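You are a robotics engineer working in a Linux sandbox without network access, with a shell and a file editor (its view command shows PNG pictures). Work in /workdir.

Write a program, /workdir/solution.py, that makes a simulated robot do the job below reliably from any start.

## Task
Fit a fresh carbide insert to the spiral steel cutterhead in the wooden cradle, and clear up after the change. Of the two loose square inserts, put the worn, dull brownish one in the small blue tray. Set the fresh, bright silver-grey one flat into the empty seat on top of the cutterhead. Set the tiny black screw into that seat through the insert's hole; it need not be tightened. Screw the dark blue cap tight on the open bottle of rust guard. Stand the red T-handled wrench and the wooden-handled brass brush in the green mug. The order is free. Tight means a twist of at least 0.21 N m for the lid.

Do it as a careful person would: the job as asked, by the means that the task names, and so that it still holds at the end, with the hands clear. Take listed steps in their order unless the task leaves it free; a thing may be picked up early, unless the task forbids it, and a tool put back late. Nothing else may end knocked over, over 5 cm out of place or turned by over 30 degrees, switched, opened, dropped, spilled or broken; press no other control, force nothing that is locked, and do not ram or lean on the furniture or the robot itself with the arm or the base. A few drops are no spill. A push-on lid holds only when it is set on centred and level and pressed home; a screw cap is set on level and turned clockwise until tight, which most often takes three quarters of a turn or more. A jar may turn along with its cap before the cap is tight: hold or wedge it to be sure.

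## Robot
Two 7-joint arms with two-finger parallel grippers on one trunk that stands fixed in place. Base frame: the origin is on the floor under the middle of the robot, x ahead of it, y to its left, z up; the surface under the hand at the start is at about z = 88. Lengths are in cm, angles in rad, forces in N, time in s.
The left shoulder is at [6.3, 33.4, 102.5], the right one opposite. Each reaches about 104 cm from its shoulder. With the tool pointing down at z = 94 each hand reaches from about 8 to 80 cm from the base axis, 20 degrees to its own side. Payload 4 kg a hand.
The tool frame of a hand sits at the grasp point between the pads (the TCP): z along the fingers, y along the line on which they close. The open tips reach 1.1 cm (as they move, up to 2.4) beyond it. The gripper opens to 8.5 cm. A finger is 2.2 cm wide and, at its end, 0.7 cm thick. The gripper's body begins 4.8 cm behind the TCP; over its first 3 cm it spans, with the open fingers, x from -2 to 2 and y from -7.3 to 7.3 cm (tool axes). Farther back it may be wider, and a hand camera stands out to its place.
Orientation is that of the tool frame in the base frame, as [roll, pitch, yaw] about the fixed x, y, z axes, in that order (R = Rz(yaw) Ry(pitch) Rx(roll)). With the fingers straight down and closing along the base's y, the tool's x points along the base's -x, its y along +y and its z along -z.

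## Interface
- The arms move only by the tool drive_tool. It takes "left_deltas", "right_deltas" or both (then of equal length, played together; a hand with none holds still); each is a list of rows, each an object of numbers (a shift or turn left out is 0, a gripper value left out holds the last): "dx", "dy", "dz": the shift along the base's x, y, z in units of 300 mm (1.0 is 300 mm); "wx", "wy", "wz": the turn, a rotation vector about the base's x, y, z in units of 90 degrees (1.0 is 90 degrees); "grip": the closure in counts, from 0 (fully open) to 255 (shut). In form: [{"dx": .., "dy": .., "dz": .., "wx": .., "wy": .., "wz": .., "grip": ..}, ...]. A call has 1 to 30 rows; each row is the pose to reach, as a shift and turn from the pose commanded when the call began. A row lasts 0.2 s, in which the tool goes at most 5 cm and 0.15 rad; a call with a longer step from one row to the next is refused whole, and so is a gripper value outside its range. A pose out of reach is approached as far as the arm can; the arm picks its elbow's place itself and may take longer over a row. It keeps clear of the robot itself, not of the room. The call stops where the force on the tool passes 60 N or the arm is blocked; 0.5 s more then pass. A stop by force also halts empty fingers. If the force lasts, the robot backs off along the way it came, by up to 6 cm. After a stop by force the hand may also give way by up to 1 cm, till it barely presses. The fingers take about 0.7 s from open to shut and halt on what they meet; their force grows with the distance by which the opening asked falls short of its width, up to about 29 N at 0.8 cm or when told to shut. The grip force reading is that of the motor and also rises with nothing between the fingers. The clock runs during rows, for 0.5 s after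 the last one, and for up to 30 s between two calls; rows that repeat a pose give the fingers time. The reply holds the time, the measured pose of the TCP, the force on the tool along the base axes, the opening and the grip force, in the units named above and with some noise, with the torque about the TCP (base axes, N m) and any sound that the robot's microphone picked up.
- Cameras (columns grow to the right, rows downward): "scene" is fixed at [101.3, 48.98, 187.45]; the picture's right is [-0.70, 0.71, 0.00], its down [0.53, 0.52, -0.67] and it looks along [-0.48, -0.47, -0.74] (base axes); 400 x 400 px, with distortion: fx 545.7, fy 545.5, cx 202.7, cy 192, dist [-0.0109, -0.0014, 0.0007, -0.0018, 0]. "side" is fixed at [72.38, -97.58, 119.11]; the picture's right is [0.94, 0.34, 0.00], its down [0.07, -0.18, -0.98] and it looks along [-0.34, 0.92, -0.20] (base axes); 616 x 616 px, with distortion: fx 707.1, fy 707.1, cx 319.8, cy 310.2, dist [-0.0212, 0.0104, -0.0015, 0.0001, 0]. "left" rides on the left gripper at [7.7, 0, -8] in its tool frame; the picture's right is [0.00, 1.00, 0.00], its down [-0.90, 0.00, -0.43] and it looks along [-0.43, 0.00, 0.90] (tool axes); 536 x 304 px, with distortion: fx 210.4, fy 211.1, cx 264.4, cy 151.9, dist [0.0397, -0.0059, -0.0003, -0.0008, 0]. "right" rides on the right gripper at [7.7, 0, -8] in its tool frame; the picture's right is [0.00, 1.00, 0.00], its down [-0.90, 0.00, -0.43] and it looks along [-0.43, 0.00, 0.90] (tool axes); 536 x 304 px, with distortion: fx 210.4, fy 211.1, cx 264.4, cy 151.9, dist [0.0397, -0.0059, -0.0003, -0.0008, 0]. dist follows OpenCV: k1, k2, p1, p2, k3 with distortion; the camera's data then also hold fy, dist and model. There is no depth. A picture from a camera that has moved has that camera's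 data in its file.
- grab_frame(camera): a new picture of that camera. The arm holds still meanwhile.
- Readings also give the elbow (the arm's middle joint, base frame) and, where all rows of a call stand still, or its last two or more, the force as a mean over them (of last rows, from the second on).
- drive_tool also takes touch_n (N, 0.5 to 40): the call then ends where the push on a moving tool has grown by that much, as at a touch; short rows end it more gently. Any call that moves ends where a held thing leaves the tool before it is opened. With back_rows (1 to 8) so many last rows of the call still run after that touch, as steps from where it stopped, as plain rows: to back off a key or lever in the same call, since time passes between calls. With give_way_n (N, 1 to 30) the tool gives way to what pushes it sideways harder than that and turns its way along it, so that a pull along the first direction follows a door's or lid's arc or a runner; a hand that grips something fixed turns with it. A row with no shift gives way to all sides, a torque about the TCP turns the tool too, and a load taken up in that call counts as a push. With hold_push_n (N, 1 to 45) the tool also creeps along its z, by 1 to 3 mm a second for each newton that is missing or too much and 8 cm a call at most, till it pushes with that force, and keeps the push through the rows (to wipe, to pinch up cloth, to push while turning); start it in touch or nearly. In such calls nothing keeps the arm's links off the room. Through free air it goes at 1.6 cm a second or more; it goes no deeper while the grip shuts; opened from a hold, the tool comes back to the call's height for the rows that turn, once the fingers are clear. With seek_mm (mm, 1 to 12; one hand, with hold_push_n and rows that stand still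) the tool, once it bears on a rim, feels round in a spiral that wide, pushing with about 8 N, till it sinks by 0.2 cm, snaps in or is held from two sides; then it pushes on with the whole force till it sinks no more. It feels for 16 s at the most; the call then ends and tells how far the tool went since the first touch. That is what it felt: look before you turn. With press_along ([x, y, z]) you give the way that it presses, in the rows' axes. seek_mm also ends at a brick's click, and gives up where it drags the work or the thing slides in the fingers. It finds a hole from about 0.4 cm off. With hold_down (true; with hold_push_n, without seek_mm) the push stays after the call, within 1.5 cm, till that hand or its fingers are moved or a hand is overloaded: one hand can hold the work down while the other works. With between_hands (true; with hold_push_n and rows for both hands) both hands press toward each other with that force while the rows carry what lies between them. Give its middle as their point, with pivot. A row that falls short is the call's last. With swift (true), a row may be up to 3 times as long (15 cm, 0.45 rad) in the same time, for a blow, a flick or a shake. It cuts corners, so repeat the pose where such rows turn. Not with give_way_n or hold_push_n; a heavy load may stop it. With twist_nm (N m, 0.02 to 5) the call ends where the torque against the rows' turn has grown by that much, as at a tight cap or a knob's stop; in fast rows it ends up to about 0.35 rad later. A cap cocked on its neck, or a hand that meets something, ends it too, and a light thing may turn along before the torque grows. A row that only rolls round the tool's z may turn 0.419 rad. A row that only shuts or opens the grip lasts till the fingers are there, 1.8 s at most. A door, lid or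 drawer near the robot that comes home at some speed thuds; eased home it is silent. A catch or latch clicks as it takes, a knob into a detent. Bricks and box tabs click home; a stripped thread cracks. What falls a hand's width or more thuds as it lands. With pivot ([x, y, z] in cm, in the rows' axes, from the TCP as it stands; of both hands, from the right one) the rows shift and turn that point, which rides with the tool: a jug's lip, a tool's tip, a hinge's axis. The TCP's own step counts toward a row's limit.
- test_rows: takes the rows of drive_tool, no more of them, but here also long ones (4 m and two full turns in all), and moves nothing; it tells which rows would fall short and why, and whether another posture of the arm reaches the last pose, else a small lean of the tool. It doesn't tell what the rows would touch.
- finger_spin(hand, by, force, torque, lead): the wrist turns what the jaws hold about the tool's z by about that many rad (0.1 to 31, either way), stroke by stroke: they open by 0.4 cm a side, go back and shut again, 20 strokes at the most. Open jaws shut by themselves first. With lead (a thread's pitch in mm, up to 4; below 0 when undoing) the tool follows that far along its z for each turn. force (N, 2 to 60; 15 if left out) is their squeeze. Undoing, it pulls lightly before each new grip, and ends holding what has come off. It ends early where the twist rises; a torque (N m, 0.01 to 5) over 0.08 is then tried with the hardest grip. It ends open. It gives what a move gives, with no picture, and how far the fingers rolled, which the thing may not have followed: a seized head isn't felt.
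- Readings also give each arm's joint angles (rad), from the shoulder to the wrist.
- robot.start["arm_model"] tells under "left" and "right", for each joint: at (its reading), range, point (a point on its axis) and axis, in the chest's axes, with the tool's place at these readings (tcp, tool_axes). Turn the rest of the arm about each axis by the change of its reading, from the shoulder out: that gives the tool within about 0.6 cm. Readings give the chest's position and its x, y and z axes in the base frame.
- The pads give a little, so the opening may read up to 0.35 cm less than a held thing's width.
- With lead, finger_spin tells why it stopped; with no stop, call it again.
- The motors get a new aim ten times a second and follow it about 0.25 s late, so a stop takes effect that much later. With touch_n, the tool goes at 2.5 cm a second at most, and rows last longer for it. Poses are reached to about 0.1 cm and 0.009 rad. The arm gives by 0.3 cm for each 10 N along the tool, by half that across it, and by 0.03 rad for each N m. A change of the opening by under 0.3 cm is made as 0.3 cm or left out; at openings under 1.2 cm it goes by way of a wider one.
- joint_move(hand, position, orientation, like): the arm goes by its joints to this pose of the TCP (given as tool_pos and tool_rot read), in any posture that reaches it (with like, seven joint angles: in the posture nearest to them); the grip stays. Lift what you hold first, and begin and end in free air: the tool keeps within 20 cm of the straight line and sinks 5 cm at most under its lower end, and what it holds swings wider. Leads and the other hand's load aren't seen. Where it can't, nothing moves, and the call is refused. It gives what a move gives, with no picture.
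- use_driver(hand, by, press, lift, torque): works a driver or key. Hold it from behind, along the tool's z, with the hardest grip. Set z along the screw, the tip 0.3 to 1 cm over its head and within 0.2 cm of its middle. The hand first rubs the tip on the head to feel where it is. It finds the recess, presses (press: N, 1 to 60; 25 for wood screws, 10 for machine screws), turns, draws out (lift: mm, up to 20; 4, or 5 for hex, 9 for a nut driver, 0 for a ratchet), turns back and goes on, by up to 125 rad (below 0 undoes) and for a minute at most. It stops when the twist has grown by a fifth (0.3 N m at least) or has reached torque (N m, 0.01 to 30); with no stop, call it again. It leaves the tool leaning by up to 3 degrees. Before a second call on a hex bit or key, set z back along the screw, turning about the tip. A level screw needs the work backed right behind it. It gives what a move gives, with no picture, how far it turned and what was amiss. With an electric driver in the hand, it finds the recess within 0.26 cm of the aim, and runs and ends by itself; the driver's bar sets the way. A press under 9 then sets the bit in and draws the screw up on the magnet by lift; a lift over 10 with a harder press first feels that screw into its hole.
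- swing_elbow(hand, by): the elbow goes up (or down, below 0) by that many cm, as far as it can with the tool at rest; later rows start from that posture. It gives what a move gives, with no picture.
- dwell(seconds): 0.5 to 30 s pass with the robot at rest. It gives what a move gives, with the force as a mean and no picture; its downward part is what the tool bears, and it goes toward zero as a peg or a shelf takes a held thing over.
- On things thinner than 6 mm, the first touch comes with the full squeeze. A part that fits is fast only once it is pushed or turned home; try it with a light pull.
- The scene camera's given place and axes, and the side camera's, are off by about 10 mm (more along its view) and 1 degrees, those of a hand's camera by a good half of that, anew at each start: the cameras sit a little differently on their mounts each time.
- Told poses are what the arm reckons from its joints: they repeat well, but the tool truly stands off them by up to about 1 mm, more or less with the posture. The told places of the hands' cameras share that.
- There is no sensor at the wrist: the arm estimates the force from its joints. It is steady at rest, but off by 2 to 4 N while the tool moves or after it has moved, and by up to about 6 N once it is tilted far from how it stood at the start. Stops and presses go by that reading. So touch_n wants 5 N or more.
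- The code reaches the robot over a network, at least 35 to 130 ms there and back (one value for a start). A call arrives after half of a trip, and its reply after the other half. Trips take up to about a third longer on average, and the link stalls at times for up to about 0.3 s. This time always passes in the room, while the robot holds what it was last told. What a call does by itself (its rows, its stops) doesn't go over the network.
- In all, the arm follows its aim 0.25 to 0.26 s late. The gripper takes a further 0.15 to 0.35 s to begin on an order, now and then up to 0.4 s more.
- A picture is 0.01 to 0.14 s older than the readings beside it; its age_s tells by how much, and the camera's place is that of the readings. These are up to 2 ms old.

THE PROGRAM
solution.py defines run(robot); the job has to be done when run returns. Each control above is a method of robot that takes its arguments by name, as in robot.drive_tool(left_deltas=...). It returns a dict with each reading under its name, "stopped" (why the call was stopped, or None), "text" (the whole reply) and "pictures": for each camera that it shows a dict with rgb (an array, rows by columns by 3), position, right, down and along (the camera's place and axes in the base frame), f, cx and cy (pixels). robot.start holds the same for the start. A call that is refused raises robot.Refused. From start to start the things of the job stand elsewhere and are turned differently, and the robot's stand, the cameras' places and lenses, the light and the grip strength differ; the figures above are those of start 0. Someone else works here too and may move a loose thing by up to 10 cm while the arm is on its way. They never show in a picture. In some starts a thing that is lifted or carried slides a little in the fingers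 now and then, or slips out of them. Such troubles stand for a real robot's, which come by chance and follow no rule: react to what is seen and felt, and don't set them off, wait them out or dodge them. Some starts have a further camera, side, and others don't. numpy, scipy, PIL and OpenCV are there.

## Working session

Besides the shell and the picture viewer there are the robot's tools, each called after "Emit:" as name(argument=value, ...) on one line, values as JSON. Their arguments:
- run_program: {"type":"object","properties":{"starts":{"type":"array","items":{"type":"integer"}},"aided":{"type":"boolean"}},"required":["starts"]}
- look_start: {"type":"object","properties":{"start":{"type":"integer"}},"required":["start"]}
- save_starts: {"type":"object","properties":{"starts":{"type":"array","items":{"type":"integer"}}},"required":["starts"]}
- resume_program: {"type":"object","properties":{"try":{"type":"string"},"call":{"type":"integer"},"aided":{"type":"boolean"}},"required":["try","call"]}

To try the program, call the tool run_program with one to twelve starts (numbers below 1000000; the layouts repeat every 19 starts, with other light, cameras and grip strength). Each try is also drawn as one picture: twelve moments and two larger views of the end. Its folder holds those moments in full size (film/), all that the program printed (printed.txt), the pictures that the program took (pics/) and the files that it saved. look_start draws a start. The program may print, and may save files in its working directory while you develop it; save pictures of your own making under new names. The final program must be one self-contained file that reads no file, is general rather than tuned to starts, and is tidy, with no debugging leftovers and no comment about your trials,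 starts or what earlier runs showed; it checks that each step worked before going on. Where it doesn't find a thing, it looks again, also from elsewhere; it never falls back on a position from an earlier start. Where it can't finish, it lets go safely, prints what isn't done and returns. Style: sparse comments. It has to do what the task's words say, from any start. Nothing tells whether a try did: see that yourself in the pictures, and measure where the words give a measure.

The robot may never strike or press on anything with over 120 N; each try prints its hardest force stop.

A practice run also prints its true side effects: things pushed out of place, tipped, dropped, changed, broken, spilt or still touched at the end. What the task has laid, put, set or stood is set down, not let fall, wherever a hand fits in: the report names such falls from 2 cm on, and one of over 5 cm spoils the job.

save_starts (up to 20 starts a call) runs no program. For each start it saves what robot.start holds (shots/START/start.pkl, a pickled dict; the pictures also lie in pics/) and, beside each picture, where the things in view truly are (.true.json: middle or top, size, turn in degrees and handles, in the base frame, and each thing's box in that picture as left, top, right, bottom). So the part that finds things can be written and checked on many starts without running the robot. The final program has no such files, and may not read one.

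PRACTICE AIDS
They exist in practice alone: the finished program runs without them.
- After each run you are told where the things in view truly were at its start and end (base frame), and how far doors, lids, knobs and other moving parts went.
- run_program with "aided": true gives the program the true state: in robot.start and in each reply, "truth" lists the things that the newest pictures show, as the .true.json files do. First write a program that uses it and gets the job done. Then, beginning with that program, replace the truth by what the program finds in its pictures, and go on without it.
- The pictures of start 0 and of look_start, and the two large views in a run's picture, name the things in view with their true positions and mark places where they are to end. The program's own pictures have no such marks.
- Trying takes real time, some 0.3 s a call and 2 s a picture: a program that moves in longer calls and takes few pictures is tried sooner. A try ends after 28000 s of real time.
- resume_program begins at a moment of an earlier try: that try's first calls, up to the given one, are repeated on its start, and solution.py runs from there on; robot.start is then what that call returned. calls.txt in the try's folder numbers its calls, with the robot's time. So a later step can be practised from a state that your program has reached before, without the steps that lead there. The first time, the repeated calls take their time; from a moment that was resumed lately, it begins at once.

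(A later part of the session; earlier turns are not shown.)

```bash
cd /workdir; cat src/g_job.py
```

```text
Plan = namedtuple("Plan", "score arm pose width direct name spot toppled", defaults=(False,))
TIPS_DOWN = BENCH + 2.38
OPENINGS = {"worn": 2.3, "fresh": 2.3, "screw": 1.9, "cap": 4.6}
RELEASES = {"worn": 2.3, "fresh": 1.9, "screw": 1.5, "cap": 5.0, "wrench": 1.4, "brush": 4.5}


def rod_grasps(name, spot):
    """Ways to grip a lying tool: (TCP pose, opening, whether it can be stood up from there)."""
    frame, level = frame_of(spot), frame_of(spot._replace(roll=0.0))[1]

    def grasp(point, R, width, thick, aside=0.0, depth=0.8):
        point, R = moved(np.array(point), frame) + level[:, 1] * aside, level @ R
        corners = np.array(list(product((-0.7, 0.7), (-width / 2 - 0.7, width / 2 + 0.7), [fingertip(thick) - 0.4])))
        limits = (UP, point[2] - BENCH - 0.2), (level[:, 2], depth)
        advance = min(((corners @ R.T @ up).min() - 0.4 + room) / -(R[:, 2] @ up) for up, room in limits)
        return (point + R[:, 2] * advance, R), width

    def swung(roll, tilt, flip):
        return turn([roll, 0, 0]) @ turn([0, tilt, 0]) @ attitude(flip)

    for flip in (0, PI):
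        if name == "wrench":
            for (x, tilt), roll in product(((7.6, 0.68), (7.85, 0.56)), (0, 0.15, -0.15)):
                yield *grasp((x, 0, 0), swung(roll, tilt, flip), 2.0, 0.55), True
            for x, tilt in product((7.0, 4.0), (0, -0.3, -0.6)):
                yield *grasp((x, 0, (x - 11) * SHAFT_SLOPE), swung(0, tilt, flip), 2.0, 0.55), False
            for y, roll in product((-2.4, 2.4), (0, 0.35, -0.35, 0.65, -0.65)):
                yield *grasp((11, y, 0), swung(roll, 0, flip + PI / 2), 3.6, 2.0), False
            continue
        thick = 1.1 + 0.7 * abs(math.sin(spot.roll))
        for x, tilt, roll in product((14.0, 17.5, 11.5, 9.0), (0.65, 0.45, 0.25, 0.0, -0.4), (0, 0.22, -0.22)):
            yield *grasp((x, 0, 0), swung(roll, tilt, flip), thick + 1.2, thick), x > 11 and tilt >= 0
        for tilt, roll in product((0.0, 0.4, -0.4), (0.36, -0.36)):
            if thick > 1.5:
                yield *grasp((3.8, 1.3, 0), swung(roll, tilt, flip), 2.4, 1.2, depth=1.1), False
            else:
                for x in (9.0, 12.0, 16.0):
                    yield *grasp((x, 0, 0), swung(roll, tilt, flip), 4.0, thick, -2.6 * roll), False


def on_end(facing):
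    """The axes of a tool that stands upright, held by a hand that points along facing."""
    return np.array([UP, np.cross(UP, heading(facing)), -heading(facing)]).T


def aligned(grasp):
    """The brush's frame in the hand once the pads have turned its flat sides to them and centred it."""
    p, R = grasp
    R = R @ turn([wrap(math.atan2(R[1, 2], R[1, 1]), PI / 2), 0, 0])
    return p * [1, 0, 1], R


class Job(Cell):
    """The steps of the job."""

    def __init__(self, robot):
        super().__init__(robot)
        self.misses, self.overturned = [], False

    def goal_poses(self, name):
        """Tool poses at which a small thing can be set into its place."""
        if name == "worn":
            tray = self.find("tray")
            return [(at_height(tray.p, TIPS_DOWN + 0.3), attitude(tray.yaw + a)) for a in around(8)]
        if name == "cap":
            return [(self.find("bottle").p + UP * 2, attitude(a)) for a in around(8)]
        seat = self.find("seat")
        return [(seat.p + UP * 2.6, attitude(seat.yaw + a)) for a in (PI / 2, -PI / 2)]

    def goal_pose(self, name, arm):
        skip = {"worn": "tray", "cap": "bottle"}.get(name, "seat"), name
        return best((arm.ease([pose, raised(pose, 4)], OPENINGS[name], skip=skip), pose)
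                    for pose in self.goal_poses(name))

    def misses_at(self, pose):
        return sum(norm(pose[0] - p) < 1.5 and norm(pose[1] - R) < 0.5 for p, R in self.misses)

    def access(self, arm, name, spot, pose, width):
        """How well the arm can come down to this grip on a small thing and see it on the way."""
        poses = [raised(pose, 0.5), backed(pose, 3), raised(backed(pose, 3), 2.5)]
        ease = arm.ease(poses, width, skip=(name,))
        if ease < -3:
            return ease
        screened = 1 - min(arm.outlook(each, spot.p, (name,)) for each in poses[1:])
        return ease + min(ease, 0.0) - 0.5 * (ease < 0.15) - 1.5 * screened - 0.25 * self.misses_at(pose)

    def plan_small(self, name, spot):
        plans, width, yaws = [], OPENINGS[name], spot.yaw + around(4 if name in ("worn", "fresh") else 16)
        for arm in self.arms:
            there = self.goal_pose(name, arm)[0]
            if name == "cap":
                there = min(there, self.holds(arm.other)[0][0])
            for yaw, lean in product(yaws, (0, 0.22, -0.22, 0.42, -0.42)):
                R = attitude(yaw, lean)
                corner = R @ [-0.6 * np.sign(lean), 0, TIPS_DOWN - BENCH - 0.5]
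                pose = at_height(spot.p, BENCH + 0.5) - corner, R
                here = self.access(arm, name, spot, pose, width)
                direct = there > -1 and not lean
                if direct:
                    score = here + 0.5 * min(there, 1.1)
                else:
                    score = min(here, 0.6) - 0.3 - 0.3 * abs(lean) - (there < -1)
                plans.append(Plan(score, arm, pose, width, direct, name, spot._replace(yaw=yaw)))
        return best(plans)

    def plan_toppled(self, name, spot):
        """Here a direct grip turns the insert over, or tips the screw from head to side or from side to foot."""
        if name == "fresh":
            grips = [(yaw, attitude(yaw, 0.9), (-0.8, 0, 2.15), 0.2, True) for yaw in spot.yaw + around(4)]
        elif spot.pitch > 2.5:
            grips = [(yaw, attitude(yaw, -0.45), (0.15, 0, 2.39), 0.42, True) for yaw in around(16)]
        else:
            grips = [(spot.yaw, attitude(spot.yaw + flip, lean), (-0.7 * np.sign(lean), 0, 2.05), ON_SIDE[0],
                      lean > 0.8) for flip, lean in ((PI, 0.87), *product((0, PI), (0, 0.4, -0.4)))]
        plans, width = [], OPENINGS[name]
        for arm, (yaw, R, contact, high, direct) in product(self.arms, grips):
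            pose = at_height(spot.p, BENCH + high) - R @ contact, R
            ease = self.access(arm, name, spot, pose, width)
            plans.append(Plan(ease - 0.9 * (not direct), arm, pose, width, direct, name, spot._replace(yaw=yaw), True))
        return best(plans)

    def holds(self, arm, company=False):
        """Poses for a hand round the bottle, each with its ease, the best first."""
        bottle = self.find("bottle")
        poses = [(at_height(bottle.p, BENCH + high), attitude(yaw, PI / 2 - slant))
                 for yaw in around(24) for high, slant in ((7.5, 0.25), (7.0, 0.42))]
        ease = partial(arm.ease, width=WIDE, skip=("bottle", "cap"), want=3.0, company=company)
        return ranked((ease([pose, backed(pose, 6), backed(pose, 11)]), pose) for pose in poses)

    def stand_frame(self, name, facing):
        """Where to stand a tool for a hand that points along facing: (room on the way down, frame)."""
        floor, ahead, upright = at_height(self.find("mug").p, BENCH + MUG_FLOOR + 0.2), heading(facing), on_end(facing)
        if name == "wrench":
            return 1.0, (floor - ahead * 3.0 + upright[:, 1] * 0.8, turn(np.cross(UP, ahead) * 0.54) @ upright)
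        section = RODS[name][RODS[name][:, 0] < 1.0]
        shifts = (heading(around(18)) * np.arange(0.3, 2.2, 0.3)[:, None, None]).reshape(-1, 1, 1, 3)
        feet = floor - upright @ section[:, :3].mean(0) * [1, 1, 0] + shifts
        passing = feet + np.outer(np.arange(0, 12, 0.6), UP)[:, None] + section[:, :3] @ upright.T
        rooms = (self.distance(passing, only=("mug", "wrench")) - section[:, 3]).min((1, 2))
        return rooms.max(), (feet[rooms.argmax(), 0, 0], upright)

    def plan_stand(self, name, arm, grip):
        """The best tool pose for standing up a tool that is held at grip (the TCP in its frame)."""
        options = []
        for facing in around(24):
            pose = compose((self.find("mug").p - UP * 8.6, on_end(facing)), grip)
            if name == "brush" and min(arm.chain.comfort(pose), arm.chain.comfort(raised(pose, 12))) < 0:
                continue
            room, frame = self.stand_frame(name, facing)
            pose = compose(frame, grip)
            poses = [raised(pose, by) for by in (0, 4, 8, 12)] + [backed(pose, by) for by in (1.5, 3, 7)]
            ease = arm.ease(poses, RELEASES[name], skip=(name,), want=0.25 if name == "wrench" else 1.5)
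            turning = 0.05 * norm(pose[1] - arm.pose[1]) if arm.held else 0.0
            options.append((ease - 1.5 * max(0.0, 0.7 - room) - turning, pose))
        return best(options or [(-9.0, None)])

    def plan_rod(self, name, spot):
        plans = []
        for arm, (pose, width, direct) in product(self.arms, rod_grasps(name, spot)):
            ease = arm.ease([pose, backed(pose, 3), raised(backed(pose, 3), 3)], width, skip=(name,), want=1.0)
            plans.append(Plan(ease - 0.7 * self.misses_at(pose), arm, pose, width, direct, name, spot))
        plans = ranked(plans)
        options = [plans[0]._replace(score=plans[0].score - 1.5, direct=False)]
        for plan in [plan for plan in plans if plan.direct and plan.score > 0]:
            if plan.score <= best(options).score:
                break
            grip = compose(invert(frame_of(spot)), plan.pose)
            score = min(plan.score, self.plan_stand(name, plan.arm, grip)[0])
            if score > -0.15:
                options.append(plan._replace(score=score))
            if score > 0.8:
                break
        return best(options)

    def plan(self, name, spot):
        if name in RODS:
            return self.plan_rod(name, spot)
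        toppled = spot.pitch > 0.5 or name == "fresh" and self.overturned
        return self.plan_toppled(name, spot) if toppled else self.plan_small(name, spot)

    def approach(self, name):
        """Bring a hand close over a thing, looking again as it comes; returns the plan to grip it."""
        for _ in range(6):
            plan = self.plan(name, self.inspect_screw() if name == "screw" else self.find(name))
            if plan.score < (-2.2 if name in RODS else -3.0):
                self.lose(name, frame_of(plan.spot))
                break
            arm = plan.arm
            grip = compose(invert(frame_of(plan.spot)), plan.pose)
            arm.other.park()
            arm.grip(plan.width)
            arm.go(raised(backed(plan.pose, 3), 2.5))
            for high in (3.0, 1.8):
                seen = self.sight(name, arm)
                if seen is None or apart(seen.p, plan.spot.p) > 1.2:
                    break
                seen = seen._replace(yaw=plan.spot.yaw + wrap(seen.yaw - plan.spot.yaw, SYMMETRY[name]))
                if abs(seen.yaw - plan.spot.yaw) > 0.3:
                    break
                plan = plan._replace(spot=seen, pose=compose(frame_of(seen), grip))
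                if high < 2:
                    return plan
                arm.line(backed(plan.pose, 2.0), 1.5)
            arm.line(raised(arm.pose, 3))
        raise Trouble(f"no way to get at the {name}")

    def squeeze_lightly(self, arm, size, ask, least, **options):
        """Close on a tiny part with little force: a hard grip shoots it out."""
        floor = arm.pose[0][2]
        for _ in range(7):
            arm.grip(size + 0.4, 4, **options)
            arm.grip(ask, 4, **options)
            if least < arm.squeeze < 12 or arm.pose[0][2] > floor + 0.17:
                return
            ask, least = ask + (0.02 if arm.squeeze >= 12 else -0.02), 0.85 * least
        if arm.squeeze >= 12:
            arm.grip(ask, 4, **options)

    def take(self, name):
        """Grip a thing and lift it a little; returns the arm that holds it."""
        plan = self.approach(name)
        arm, pose = plan.arm, plan.pose
        self.misses.append(pose)
        if name in ("worn", "fresh"):
            arm.settle(raised(pose, 0.5))
            arm.feel(-UP * 1.2)
            push = {} if plan.toppled else {"hold_push_n": 5}
            self.squeeze_lightly(arm, INSERT_SIDE - 0.05, INSERT_SIDE - 0.08, 3.0, **push)
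        elif name == "screw":
            arm.settle(raised(pose, 0.4 if plan.toppled else 0.28))
            if plan.toppled:
                arm.feel(-UP, force=5.0)
            if plan.spot.pitch == ON_HEAD[1]:
                arm.grip(0.0)
            else:
                self.squeeze_lightly(arm, SCREW_WIDE, SCREW_WIDE - 0.1, 0.8)
        else:
            pose = raised(pose, 0.25 if name == "cap" else 0.1)
            if not arm.feel(pose[0] - arm.pose[0], 0.3, 8.0):
                arm.settle(pose, 0.1)
            if norm(arm.pose[0] - pose[0]) < 0.6:
                arm.grip(0.0)
            if not 0.25 < arm.opening < plan.width - 0.4:
                self.lose(name, frame_of(plan.spot))
                raise Trouble(f"the fingers do not get round the {name}")
        arm.held = plan
        arm.grasp = compose(invert((at_height(pose[0], arm.pose[0][2]), pose[1])), frame_of(plan.spot))
        if name == "brush":
            arm.grasp = aligned(arm.grasp)
        del self.spots[name], self.shapes[name]
        arm.line(raised(backed(pose, 1.5), 1.5), 0.5)
        self.check_load(arm)
        self.misses.pop()
        if name not in RODS:
            self.measure_load(arm)
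        return arm

    def let_go(self, arm, width=None):
        arm.grip(width or RELEASES[arm.held.name], 3)
        arm.held = None
        return spot_at(compose(arm.pose, arm.grasp))

    def lay_down(self, arm, spot):
        """Set the held thing on the bench as it lay before."""
        held = arm.held
        pose = compose(frame_of(spot), invert(arm.grasp))
        arm.go(raised(pose, 2.0))
        arm.line(raised(pose, 0.6), 0.7)
        arm.feel(-UP * 1.2)
        self.let_go(arm, held.width)
        arm.line(raised(backed(pose, 3), 2), 1.0)
        self.note(held.name, spot)
        if held.toppled and held.name == "fresh":
            self.lose("fresh", frame_of(spot))

    def relay_spot(self, arm):
        """A bare place within this arm's reach from which the held thing can be taken to its goal."""
        held, grip = arm.held, invert(arm.grasp)
        body = RODS.get(held.name, np.array([[0, 0, 0.5, 2.0]]))
        rests = RESTS.get(held.name, [(TOPS[held.name], 0.0)])
        high, roll = min(rests, key=lambda rest: abs(wrap(rest[1] - held.spot.roll)))
        pitch, yaws, options = 0.0, around(8) if held.name in RODS else [held.spot.yaw], []
        if held.toppled and held.name == "fresh":
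            (high, pitch), yaws = (1.34, 1.55), held.spot.yaw + around(8)
        elif held.toppled:
            tipped = (1.25, 1.82) if held.spot.pitch == ON_HEAD[1] else (SCREW_TALL, 0.1)
            (high, pitch), yaws = tipped if held.direct else ON_SIDE, held.spot.yaw + around(8)
        for x, y, yaw in product(range(30, 72, 3), range(-45, 46, 3), yaws):
            spot = Spot(np.array([x, y, BENCH + high]), yaw, pitch=pitch, roll=roll)
            balls = placed(body, frame_of(spot))
            room = (self.distance(balls[:, :3]) - balls[:, 3]).min()
            if room > 1.2 and balls[:, 0].min() > self.edge + 4:
                ease = arm.ease([compose(frame_of(spot), grip)], held.width)
                if ease > 0.3:
                    detour = 0.04 * apart(spot.p, held.spot.p) + 0.1 * abs(wrap(yaw - held.spot.yaw))
                    options.append((min(room, 3.5) - detour, spot))
        tried = [(-0.15, held.spot)]
        for _, spot in ranked(options):
            if all(apart(spot.p, other.p) > 5 or spot.yaw != other.yaw for _, other in tried[1:]):
                plan = self.plan(held.name, spot._replace(pitch=0.0) if held.name == "fresh" else spot)
                tried.append((plan.score if plan.direct else -9.0, spot))
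                if tried[-1][0] > 0.5 or len(tried) > 100:
                    break
        spot = best(tried)[1]
        if spot is held.spot:
            raise Trouble(f"no place to hand the {held.name} on")
        return spot

    def fetch(self, name):
        """Take a thing in a grip that can bring it to its goal, by way of the bench if need be."""
        for _ in range(5):
            arm = self.take(name)
            plan = arm.held
            if name == "fresh":
                # With its bevelled sides it feels narrower when it lies upside down.
                self.overturned = not plan.toppled and arm.opening < INSERT_SIDE - 0.07
            if plan.direct and not plan.toppled and not (name == "fresh" and self.overturned):
                return arm
            self.lay_down(arm, self.relay_spot(arm))
        raise Trouble(f"no grip brings the {name} to its place")

    def hover(self, arm, target, high):
        """Carry the held thing over its goal and see the goal there."""
        name = arm.held.name
        for _ in range(4):
            before, (ease, pose) = self.find(target), self.goal_pose(name, arm)
            if ease < -1:
                break
            arm.go(raised(pose, high))
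            seen = self.sight(target, arm)
            if seen and apart(seen.p, before.p) < 1.5:
                return pose[0] + seen.p - before.p, turn(UP * wrap(seen.yaw - before.yaw, SYMMETRY[target])) @ pose[1]
        raise Trouble(f"no way to bring the {name} to the {target}")

    def discard_worn(self):
        arm = self.fetch("worn")
        pose = self.hover(arm, "tray", 4.0)
        self.check_load(arm)
        arm.line(raised(pose, 0.7), 1.0)
        arm.feel(-UP * 1.4)
        spot = self.let_go(arm)
        arm.line(raised(pose, 3.0), 1.0)
        self.confirm("worn", arm, spot, 0.6)

    def lower_to_seat(self, arm, ahead, aside=0.0):
        """Touch the held part down this far off the seat's middle; returns the pose with the tips on its shoulder."""
        pose = self.hover(arm, "seat", 3.5)
        arm.line((pose[0] + UP * 3.5 - heading(self.find("seat").yaw) * 8, pose[1]), 1.5)
        self.measure_load(arm)
        arm.line(raised(pose, 3.5), 1.5)
        arm.line(raised(pose, 1.6), 1.0)
        seat = self.sight("seat", arm) or self.find("seat")
        self.check_load(arm)
        aim = seat.p + heading(seat.yaw) * ahead + pose[1][:, 0] * (aside - arm.grasp[0][0])
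        pose = at_height(aim, pose[0][2]), pose[1]
        arm.settle(raised(pose, 0.55), 0.05)
        arm.feel(-UP * 1.2, force=5.0)
        return pose

    def seat_insert(self):
        """Lay the insert just clear of the seat's shoulder, then slide it home under the fingertips."""
        arm = self.fetch("fresh")
        pose, seat = self.lower_to_seat(arm, 0.25), self.find("seat")
        home, ahead = seat._replace(p=seat.p + UP * INSERT_THICK), heading(seat.yaw)
        expected = home._replace(p=at_height(self.let_go(arm).p, home.p[2]))
        for slides in range(4):
            arm.line(raised(pose, 2.0), 0.7)
            arm.grip(RELEASES["fresh"])
            off = self.confirm("fresh", arm, expected, 0.5).p - home.p
            if slides and norm(off) < 0.07 + 0.06 * slides:
                return
            arm.grip(0.0)
            arm.settle((at_height(home.p + off + ahead * 0.25, pose[0][2] + 0.45), pose[1]), 0.08)
            arm.feel(-UP, force=5.0)
            end = arm.pose[0] - off - ahead * 0.15, pose[1]
            arm.play(sweep(arm.pose, end, 0.1) + [end], hold_push_n=5)
            expected = home
        self.lose("fresh", frame_of(home))
        raise Trouble("the insert does not slide home")

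    def seat_screw(self):
        """Set the screw in and give it a turn; it has caught its thread if it stays under a light pull."""
        arm = self.fetch("screw")
        plan = arm.held
        for aside in (0.0, 0.15, -0.15):
            pose, seat = self.lower_to_seat(arm, 0.0, aside), self.find("seat")
            self.let_go(arm)
            arm.settle(raised(pose, 0.2), 0.08)
            self.call("finger_spin", hand=arm.side, by=2 * PI, force=4, lead=0.8)
            self.squeeze_lightly(arm, SCREW_WIDE, SCREW_WIDE - 0.1, 0.8)
            arm.line(raised(arm.pose, 0.8), 0.2)
            arm.line(raised(arm.pose, 1.2), 0.7)
            if arm.squeeze < 0.6:
                arm.grip(RELEASES["screw"])
                arm.go(raised(pose, 2.0))
                return self.confirm("screw", arm, seat._replace(p=seat.p + UP * SCREW_TALL), 0.2)
            arm.held = plan
        raise Trouble("the screw does not catch in the seat")

    def steady_bottle(self, holder):
        """Close the free hand round the bottle, watched by the hand that hovers over it."""
        holder.grip(WIDE)
        for _ in range(4):
            before, poses = self.find("bottle"), [pose for ease, pose in self.holds(holder, True)[:10] if ease > -0.5]
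            if not poses:
                break
            pose = next((pose for pose in poses if holder.can_go(backed(pose, 11))), poses[0])
            holder.go(backed(pose, 11))
            seen = self.sight("bottle", holder.other)
            if seen and apart(seen.p, before.p) < 1.0:
                pose = pose[0] + seen.p - before.p, pose[1]
                holder.line(pose, 1.5)
                for width in (BOTTLE_WIDE + 0.5, 0.0):
                    holder.grip(width)
                if abs(holder.opening - BOTTLE_WIDE) < 0.8:
                    return pose
                holder.grip(WIDE)
                holder.line(backed(pose, 11), 1.5)
            self.hover(holder.other, "bottle", 7.0)
        raise Trouble("no way to hold the bottle")

    def set_cap_on(self, arm, pose):
        """Lower the cap from this pose over the neck, feeling round if it catches; returns the neck's top."""
        for again in (False, True):
            if again:
                arm.line(pose, 1.5)
            neck = (self.sight("bottle", arm) or self.find("bottle")).p
            self.check_load(arm)
            arm.settle((neck - pose[1][:, 0] * arm.grasp[0][0] + UP * 3.2, pose[1]), 0.08)
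            arm.feel(-UP * 2.5, 0.15)
            if compose(arm.pose, arm.grasp)[0][2] > neck[2] + 1.0:
                arm.play([arm.pose] * 2, hold_push_n=8, seek_mm=4)
            if compose(arm.pose, arm.grasp)[0][2] < neck[2] + 1.0:
                break
        return neck

    def screw_on(self, arm, neck):
        """Turn the cap till it is tight, undoing one that jams early; returns whether it worked."""
        rolled = 0.0
        for _ in range(5):
            reply = self.call("finger_spin", hand=arm.side, by=8.0, force=25, torque=0.35, lead=3.0)
            rolled += abs(reply["fingers rolled"])
            if "twist" in reply["text"]:
                if rolled > 2.8:
                    return True
                self.call("finger_spin", hand=arm.side, by=-rolled - 2.0, force=40, lead=-3.0)
                rolled = 0.0
            arm.grip(OPENINGS["cap"])
            arm.settle((neck + UP * 1.65, arm.pose[1]), 0.1)
        return False

    def close_bottle(self):
        arm = self.fetch("cap")
        self.hover(arm, "bottle", 7.0)
        hold = self.steady_bottle(arm.other)
        neck = self.set_cap_on(arm, arm.pose)
        tight = self.screw_on(arm, neck)
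        self.let_go(arm)
        arm.line(raised(arm.pose, 6), 1.5)
        arm.other.grip(WIDE)
        arm.other.line(backed(hold, 11), 1.5)
        self.confirm("cap", arm, Spot(neck + UP * 0.35), 0.4)
        if not tight:
            raise Trouble("the cap is not tight")

    def stand(self, name):
        arm = self.fetch(name)
        for _ in range(4):
            grasp, before = arm.grasp, self.find("mug")
            ease, pose = self.plan_stand(name, arm, invert(grasp))
            if ease < -0.45:
                break
            inward = unit(at_height(compose(pose, grasp)[1][:, 0], 0)) * (0.9 if name == "wrench" else 0.0)
            above = pose[0] + inward + UP * 12, pose[1]
            if not arm.can_go(above):
                arm.other.park()
            arm.go(above)
            self.look_at(before.p + UP * 3, 28, arm.other, ways=(pose[1][:, 1], -pose[1][:, 1]))
            seen = self.sight("mug", arm.other)
            self.check_load(arm)
            self.measure_load(arm, [arm.other.look()])
            if seen is None or apart(seen.p, before.p) > 1.0 or norm(arm.grasp[0] - grasp[0]) > 0.8:
                continue
            pose = pose[0] + seen.p - before.p - pose[1] @ (arm.grasp[0] - grasp[0]), pose[1]
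            arm.line((pose[0] + inward + UP * 11.5, pose[1]), 1.0)
            if not arm.feel(-UP * 9.5, 0.45):
                arm.line(raised(pose, 1.2), 0.5)
                arm.feel(-UP * 2.4, force=12.0 if name == "wrench" else 6.0)
                self.let_go(arm)
                arm.line(backed(pose, 7), 1.0)
                return self.confirm_standing(name)
            arm.line((pose[0] + inward + UP * 12, pose[1]), 1.5)
        raise Trouble(f"no way to stand the {name} in the mug")

    def recover(self):
        """Get the hands into free air and set down what is still held."""
        for arm in self.arms:
            if not arm.held and arm.pose[0][2] < BENCH + 22:
                arm.grip(WIDE if arm.opening > 4.5 else max(arm.opening, 2.3))
                arm.play(sweep(arm.pose, backed(arm.pose, 11 if arm.opening > 6 else 5), 1.5))
        for arm in self.arms:
            for fresh_place in (False, True):
                if arm.held:
                    with suppress(Trouble):
                        arm.other.park()
                        self.lay_down(arm, self.relay_spot(arm) if fresh_place else arm.held.spot)
            if arm.held:
                arm.feel(UP * (BENCH - arm.pose[0][2]), 0.5)
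                self.lose(arm.held.name, frame_of(self.let_go(arm)))
                arm.play(sweep(arm.pose, backed(arm.pose, 5), 1.5))

    def attempt(self, name, step):
        """Try a step till it works; returns whether it did."""
        for _ in range(8):
            try:
                step()
                return True
            except Trouble as trouble:
                print(trouble)
            with suppress(Trouble):
                self.recover()
            try:
                self.find(name)
            except Trouble as trouble:
                print(trouble)
                break
        return False

    def work(self):
        """Do the job; returns the things that are not in their places."""
        steps = {"cap": self.close_bottle, "worn": self.discard_worn, "fresh": self.seat_insert,
                 "screw": self.seat_screw, **{name: partial(self.stand, name) for name in RODS}}
        for arm in self.arms:
            with suppress(Trouble):
                arm.reset()
        self.explore()
        left = []
        for name, step in steps.items():
            if name == "screw" and "fresh" in left or not self.attempt(name, step):
                left.append(name)
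        for arm in self.arms:
            with suppress(Trouble):
                arm.park()
        return left


def run(robot):
    left = Job(robot).work()
    print(f"not done: {', '.join(left)}" if left else "all done")
```

```bash
cd /workdir; grep -n "" runs/060_start130/log.txt | tail -230 | cut -c1-200 | head -150
```

```text
14:  locate screw 12 score 1.00 at [44.1 -1.3] yaw 0 err [0.12 0.06] -0 cpu 1.92
15:== step cap #34 t 65.5
16:  sight cap v12 score 1.00 at [ 30.2 -25. ] yaw 0 err [ 0.17 -0.01] 0
17:  sight cap v13 score 1.00 at [ 30.1 -25. ] yaw 0 err [ 0.13 -0.  ] 0
18:  plan cap right 1.02 True [ 30.1 -25.   90.4] yaw 0 lean 0 cpu 0.5
19:  feel False right #40 t 99.8 [ 30.17 -25.    90.61] F [ 0.1 -1.6  1. ] open 4.65 0.2
20:   # 43 drive_tool 103.9 ['stopped in row 7 (right hand): the held thing left the tool; the commanded pose is now the measured one']
21:  TROUBLE in take the cap slipped out
22:  locate cap 2 score 1.00 at [ 30.5 -25.2] yaw 0 err [ 0.16 -0.17] -0 cpu 0.07
23:== step cap #49 t 110.7
24:  sight cap v16 score 1.00 at [ 30.4 -25. ] yaw 0 err [ 0.1  -0.02] -0
25:  sight cap v17 score 1.00 at [ 30.4 -25. ] yaw 0 err [0.09 0.02] -0
26:  plan cap right 1.03 True [ 30.4 -25.   90.4] yaw 22 lean 0 cpu 0.44
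27:  feel False right #55 t 119.1 [ 30.39 -25.06  90.59] F [ 0.3 -0.5  1.5] open 4.59 0.1
28:  load cap v18 share 0.96 [-0.12 -0.    1.06] pitch 0.0 err [0.15 0.   0.04] tilt 1 open 2.97 43.2
29:  took right #59 t 123.7 [ 30.37 -25.    93.62] F [ 0.3 -3.1 -0.7] open 2.97 43.2
30:  sight bottle v19 score 0.68 at [ 25.  -40.1] yaw 0 err [ 0.01 -0.03] -0
31:  raised elbow left 4.63 -> 0.17 [ 0.74  0.82 -0.12  1.42 -1.32  1.04  2.11]
32:  sight bottle v20 score 0.75 at [ 25.  -40.1] yaw 0 err [ 0.03 -0.03] -0
33:  hold [ 25.  -40.1  95. ] yaw -120 lean 66
34:  holding left #69 t 143.2 [ 25.04 -40.11  95.02] F [-1.5  0.8 -2.9] open 5.68 43.4
35:  sight bottle v21 score 0.69 at [ 25.  -40.2] yaw 0 err [-0.01 -0.09] -0
36:   # 72 drive_tool 148.7 ['stopped in row 14 (right hand): touch']
37:  feel True right #72 t 148.7 [ 25.19 -40.16 106.03] F [ 0.1 -1.4  0.7] open 2.97 44.3
38:   keys ['stopped', 'text', 'time_s', 'chest position', 'chest axes', 'fingers rolled', 'strokes', 'truth', 'pictures']
39:   # 73 finger_spin 177.9 ['fingers rolled: 4.259', 'strokes: 4', 'stopped: the twist at the wrist rose to the torque asked for']
40:  confirm cap v22 share 0.6 off [0.09 0.  ]
41:   result cap {'centre': [25.0, -40.2, 103.8], 'yaw': -28.0, 'tilt': 0, 'foot_top_z': [103.0, 104.6]}
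42:== step worn #78 t 184.9
43:  sight worn v23 score 0.65 at [26.7 -7.3] yaw 90 err [0.07 0.04] -2
44:  sight worn v24 score 0.95 at [26.6 -7.2] yaw 2 err [0.05 0.06] -0
45:  plan worn left 1.56 True [26.6 -7.2 90.4] yaw 2 lean 0 cpu 0.29
46:   # 87 drive_tool 202.1 ['stopped in row 10 (left hand): touch']
47:  feel True left #87 t 202.1 [26.64 -7.23 90.41] F [-0.4  1.1  0.7] open 2.27 0.0
48:    squeeze 1.42 1.48 10.5 90.43
49:  squeezed left #89 t 205.4 [26.65 -7.19 90.43] F [-1.4  1.6  4.7] open 1.48 10.5
50:  load worn v25 share 1.0 [-0.02 -0.    2.18] pitch -0.0 err [ 0.01 -0.1   0.02] tilt 0 open 1.48 11.5
51:  took left #91 t 207.4 [26.63 -7.2  93.18] F [ 0.9  0.5 -1.4] open 1.48 11.5
52:  sight tray v26 score 0.98 at [ 43.6 -12. ] yaw -86 err [0.03 0.06] -0
53:   # 95 drive_tool 218.6 ['stopped in row 11 (left hand): touch']
54:  feel True left #95 t 218.6 [ 43.57 -12.07  90.81] F [-1.9  1.4  0.9] open 1.48 11.1
55:  confirm worn v27 share 0.97 off [0.03 0.02]
56:   result worn {'centre': [43.5, -12.1, 88.5], 'yaw': 3.0, 'tilt': 0, 'foot_top_z': [88.4, 88.6]}
57:== step fresh #98 t 221.3
58:  sight fresh v28 score 1.00 at [ 35.1 -19.6] yaw 84 err [0.07 0.04] -0
59:  sight fresh v29 score 0.90 at [ 35.1 -19.6] yaw 84 err [0.05 0.04] -0
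60:  plan fresh left 1.55 True [ 35.1 -19.6  90.4] yaw 174 lean 0 cpu 0.2
61:   # 106 drive_tool 231.0 ['stopped in row 11 (left hand): touch']
62:  feel True left #106 t 231.0 [ 35.06 -19.53  90.36] F [0.  2.6 1.4] open 2.24 0.1
63:    squeeze 1.42 1.48 3.4 90.38
64:  squeezed left #108 t 234.3 [ 35.06 -19.52  90.38] F [-0.9  4.3  5.2] open 1.48 3.4
65:  load fresh v30 share 0.98 [-0.03 -0.    2.13] pitch -0.0 err [-0.03  0.1  -0.03] tilt 0 open 1.48 3.3
66:  took left #110 t 236.5 [ 35.01 -19.6   93.18] F [-0.1  1.6 -1.5] open 1.48 3.3
67:  sight seat v31 score 0.96 at [53.   7.1] yaw -18 err [0.04 0.12] 0
68:  load fresh v32 share 1.0 [-0.03 -0.    2.13] pitch 0.0 err [-0.11  0.01 -0.01] tilt 0 open 1.48 3.2
69:  sight seat v33 score 1.00 at [53.   7.1] yaw -18 err [0.07 0.12] 0
70:   # 123 drive_tool 254.3 ['stopped in row 9 (left hand): touch']
71:  feel True left #123 t 254.3 [53.21  6.99 97.82] F [1.  0.8 2. ] open 1.48 3.6
72:  confirm fresh v34 share 0.88 off [ 0.02 -0.02] seat off [ 0.23 -0.12] {'centre': [53.2, 6.9, 95.4], 'yaw': 163.0, 'tilt': 0, 'foot_top_z': [95.2, 95.5]}
73:   # 132 drive_tool 265.7 ['stopped in row 10 (left hand): touch']
74:  feel True left #132 t 265.7 [53.49  6.87 97.85] F [0.8 1.6 1.1] open 0.0 33.9
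75:  confirm fresh v35 share 1.0 off [-0.02 -0.02] seat off [-0.02 -0.02] {'centre': [52.9, 7.0, 95.4], 'yaw': 162.0, 'tilt': 0, 'foot_top_z': [95.2, 95.5]}
76:   result fresh {'centre': [52.9, 7.0, 95.4], 'yaw': 162.0, 'tilt': 0, 'foot_top_z': [95.2, 95.5]}
77:== step screw #136 t 270.3
78:  reset left [-0.22  0.21 -0.02  1.    0.    1.94 -0.  ]
79:  inspect [44.04 -1.34 88.77] score 0.94 pitch 0.0 yaw 0.0 {'centre': [44.0, -1.4, 88.4], 'yaw': -109.0, 'tilt': 0, 'foot_top_z': [88.0, 88.8]} cpu 1.04
80:  reset left [-0.17  0.2   0.05  1.   -0.01  1.93  0.01]
81:  sight screw v39 score 0.90 at [44.  -1.3] yaw 0 err [-0.    0.06] -0
82:  sight screw v40 score 0.91 at [44.  -1.4] yaw 0 err [-0.04  0.02] -0
83:  plan screw left 1.56 True [44.  -1.4 90.4] yaw -157 lean 0 cpu 1.54
84:    squeeze 0.9 1.01 0.0 90.72
85:    squeeze 0.88 0.95 5.4 90.72
86:  squeezed left #156 t 316.6 [44.01 -1.41 90.72] F [-0.5  1.  -0.9] open 0.95 5.4
87:  load screw v41 share 0.9 [-0.04 -0.02  1.95] pitch 0.0 err [-0.06  0.06  0.03] tilt 1 open 0.95 4.9
88:  took left #158 t 318.6 [43.99 -1.41 93.3 ] F [-0.8  0.2 -1.3] open 0.95 4.9
89:  sight seat v42 score 0.98 at [53.   7.1] yaw -18 err [0.08 0.11] 0
90:  load screw v43 share 0.91 [-0.05 -0.05  1.95] pitch 0.0 err [-0.1  -0.05  0.03] tilt 0 open 0.95 5.2
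91:  sight seat v44 score 0.96 at [53.   7.1] yaw -18 err [0.03 0.12] 0
92:   # 171 drive_tool 336.6 ['stopped in row 10 (left hand): touch']
93:  feel True left #171 t 336.6 [52.96  7.04 97.87] F [-0.2  1.4  0.5] open 0.95 5.1
94:   # 174 finger_spin 371.7 ['fingers rolled: 6.283', 'strokes: 4']
95:    squeeze 0.9 0.95 2.7 98.0
96:  squeezed left #176 t 374.8 [52.99  7.14 98.  ] F [ 0.9  2.2 -1.5] open 0.95 2.7
97:  confirm screw v45 share 0.75 off [0.02 0.04] seat off [0.02 0.04] {'centre': [53.0, 7.0, 95.5], 'yaw': -61.0, 'tilt': 0, 'foot_top_z': [95.2, 95.9]}
98:   result screw {'centre': [53.0, 7.0, 95.5], 'yaw': -61.0, 'tilt': 0, 'foot_top_z': [95.2, 95.9]}
99:== step wrench #181 t 379.8
100:  sight wrench v46 score 0.98 at [ 66.1 -24.3  89. ] ypr [107.   0.   0.] err [0.07 0.08 0.02] 0 tilt 1 z [87.8, 90.0]
101:  sight wrench v47 score 0.97 at [ 66.1 -24.3  89. ] ypr [107.   0.   0.] err [0.07 0.06 0.02] 0 tilt 1 z [87.8, 90.0]
102:  plan wrench left 1.02 True [ 63.4 -15.8  90.6] yaw -73 lean 39 cpu 0.61
103:  feel False left #187 t 387.8 [ 63.46 -15.77  90.78] F [-0.7  0.4 -0.8] open 1.96 0.1
104:  took left #190 t 392.0 [ 63.15 -14.83  93.34] F [ 0.1  0.7 -0.3] open 0.53 40.9
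105:  sight mug v48 score 0.96 at [32.6 25.2] yaw 36 err [0.12 0.16] 3
106:  load wrench v50 share 0.81 [ 5.67 -0.    7.02] pitch -38.26 err [-0.27  0.01  0.14] tilt 60 open 0.53 41.7
107:  feel False left #197 t 409.5 [31.77 26.09 99.47] F [ 0.7  0.5 -0.8] open 0.53 40.8
108:   # 199 drive_tool 414.8 ['stopped in row 17 (left hand): touch']
109:  feel True left #199 t 414.8 [31.8  25.18 97.62] F [0.3 1.2 1.2] open 0.53 41.9
110:  standing wrench 0.79 foot [-0.54 -3.05 -8.6 ] lean 36.97
111:   result wrench {'centre': [31.7, 25.0, 94.3], 'yaw': 178.0, 'tilt': 58, 'foot_top_z': [88.6, 99.9]}
112:== step brush #203 t 418.5
113:  sight brush v53 score 0.88 at [61.  -3.  88.9] ypr [ 93.   0. 180.] err [0.09 0.08 0.  ] 0 tilt 90 z [88.0, 89.8]
114:  sight brush v54 score 0.91 at [61.  -3.1 88.9] ypr [ 93.   0. 180.] err [0.13 0.01 0.  ] 0 tilt 90 z [88.0, 89.8]
115:  plan brush left 0.4 True [60.6 12.5 91. ] yaw -83 lean 39 cpu 2.19
116:  feel False left #210 t 434.9 [60.64 12.49 91.02] F [ 0.3  0.3 -1. ] open 2.27 0.1
117:  took left #213 t 439.2 [60.83 13.39 93.68] F [-0.2  0.8 -3.8] open 1.2 43.4
118:  sight mug v55 score 0.99 at [32.5 25.3] yaw 36 err [0.1  0.17] 3
119:  load brush v57 share 0.75 [11.35 -0.02 11.3 ] pitch -37.22 err [ 0.18 -0.    0.25] tilt 90 open 1.2 43.5
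120:   # 221 drive_tool 457.1 ['stopped in row 5 (left hand): touch']
121:  feel True left #221 t 457.1 [ 32.23  24.89 115.01] F [-0.9  1.1  2.7] open 1.2 43.5
122:  sight mug v58 score 0.98 at [32.5 25.3] yaw 36 err [0.11 0.17] 3
123:  load brush v60 share 0.77 [11.28 -0.04 11.32] pitch -37.68 err [ 0.2  -0.03  0.18] tilt 90 open 1.2 44.1
124:   # 229 drive_tool 464.2 ['stopped in row 5 (left hand): touch']
125:  feel True left #229 t 464.2 [ 32.15  24.83 114.98] F [0.4 0.5 2.8] open 1.2 43.7
126:  sight mug v61 score 0.99 at [32.6 25.2] yaw 36 err [0.12 0.16] 3
127:  load brush v63 share 0.8 [11.37 -0.04 11.38] pitch -37.61 err [ 0.28 -0.01  0.24] tilt 90 open 1.2 43.4
128:   # 237 drive_tool 471.3 ['stopped in row 5 (left hand): touch']
129:  feel True left #237 t 471.3 [ 32.41  24.87 115.04] F [-0.6  2.7  1.7] open 1.2 43.8
130:  sight mug v64 score 0.98 at [32.6 25.3] yaw 36 err [0.12 0.17] 3
131:  load brush v66 share 0.77 [11.34 -0.04 11.4 ] pitch -37.68 err [ 0.36 -0.1   0.26] tilt 90 open 1.2 44.2
132:   # 245 drive_tool 478.2 ['stopped in row 5 (left hand): touch']
133:  feel True left #245 t 478.2 [ 32.32  24.86 115.02] F [-0.7  0.6  3.5] open 1.2 43.6
134:   # 252 drive_tool 499.6 ['stopped in row 12 (left hand): touch']
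135:  feel True left #252 t 499.6 [60.4  12.79 91.02] F [-2.  -0.1  3.8] open 1.2 43.8
136:== step brush #254 t 503.0
137:  sight brush v67 score 0.87 at [61.  -2.8 88.9] ypr [ 93.   0. 180.] err [0.11 0.02 0.  ] -0 tilt 90 z [88.0, 89.8]
138:  sight brush v68 score 0.92 at [60.9 -2.9 88.9] ypr [ 93.   0. 180.] err [ 0.08 -0.04  0.  ] -0 tilt 90 z [88.0, 89.8]
139:  plan brush left 0.39 True [60.6 12.7 91. ] yaw -83 lean 39 cpu 2.13
140:  feel False left #260 t 511.2 [60.61 12.73 91.02] F [-1.8 -0.4 -1. ] open 2.27 0.0
141:  took left #263 t 515.3 [60.85 13.68 93.76] F [-0.9  1.4 -2.2] open 1.2 43.8
142:  sight mug v69 score 0.99 at [32.6 25.3] yaw 36 err [0.13 0.22] 3
143:  load brush v71 share 0.77 [11.33 -0.04 11.3 ] pitch -37.29 err [ 0.28 -0.03  0.23] tilt 90 open 1.2 43.8
144:   # 271 drive_tool 533.3 ['stopped in row 5 (left hand): touch']
145:  feel True left #271 t 533.3 [ 32.2   24.91 114.97] F [1.4 1.4 4.1] open 1.2 44.1
146:  sight mug v72 score 0.98 at [32.6 25.3] yaw 36 err [0.16 0.17] 3
147:  load brush v74 share 0.77 [11.39 -0.04 11.35] pitch -37.33 err [ 0.32 -0.09  0.28] tilt 90 open 1.2 44.0
148:   # 279 drive_tool 540.3 ['stopped in row 5 (left hand): touch']
149:  feel True left #279 t 540.3 [ 32.27  24.87 114.98] F [-0.8  2.   2.9] open 1.2 44.0
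150:  sight mug v75 score 0.97 at [32.6 25.3] yaw 36 err [0.13 0.19] 3
151:  load brush v77 share 0.79 [11.36 -0.04 11.34] pitch -37.42 err [ 0.37 -0.09  0.29] tilt 90 open 1.2 44.0
152:   # 287 drive_tool 547.3 ['stopped in row 5 (left hand): touch']
153:  feel True left #287 t 547.3 [ 32.25  24.77 114.97] F [ 1.8 -0.8  3. ] open 1.2 43.9
154:  sight mug v78 score 0.98 at [32.6 25.3] yaw 36 err [0.12 0.2 ] 3
155:  load brush v80 share 0.79 [11.37 -0.03 11.32] pitch -37.36 err [ 0.34 -0.11  0.25] tilt 90 open 1.2 44.3
156:   # 295 drive_tool 554.5 ['stopped in row 5 (left hand): touch']
157:  feel True left #295 t 554.5 [ 32.33  24.81 114.98] F [0.5 0.9 3.3] open 1.2 43.5
158:   # 302 drive_tool 575.2 ['stopped in row 11 (left hand): touch']
159:  feel True left #302 t 575.2 [60.31 13.02 91.08] F [-1.3  0.8 -1. ] open 1.2 43.6
160:== step brush #304 t 578.5
161:  sight brush v81 score 0.88 at [60.9 -2.5 88.9] ypr [ 93.   0. 180.] err [0.09 0.   0.  ] 0 tilt 90 z [88.0, 89.8]
162:  sight brush v82 score 0.92 at [60.9 -2.6 88.9] ypr [  93.    0. -180.] err [ 0.09 -0.03  0.  ] 0 tilt 90 z [88.0, 89.8]
163:  plan brush left 0.35 True [60.5 13.1 91. ] yaw -83 lean 39 cpu 2.12
```

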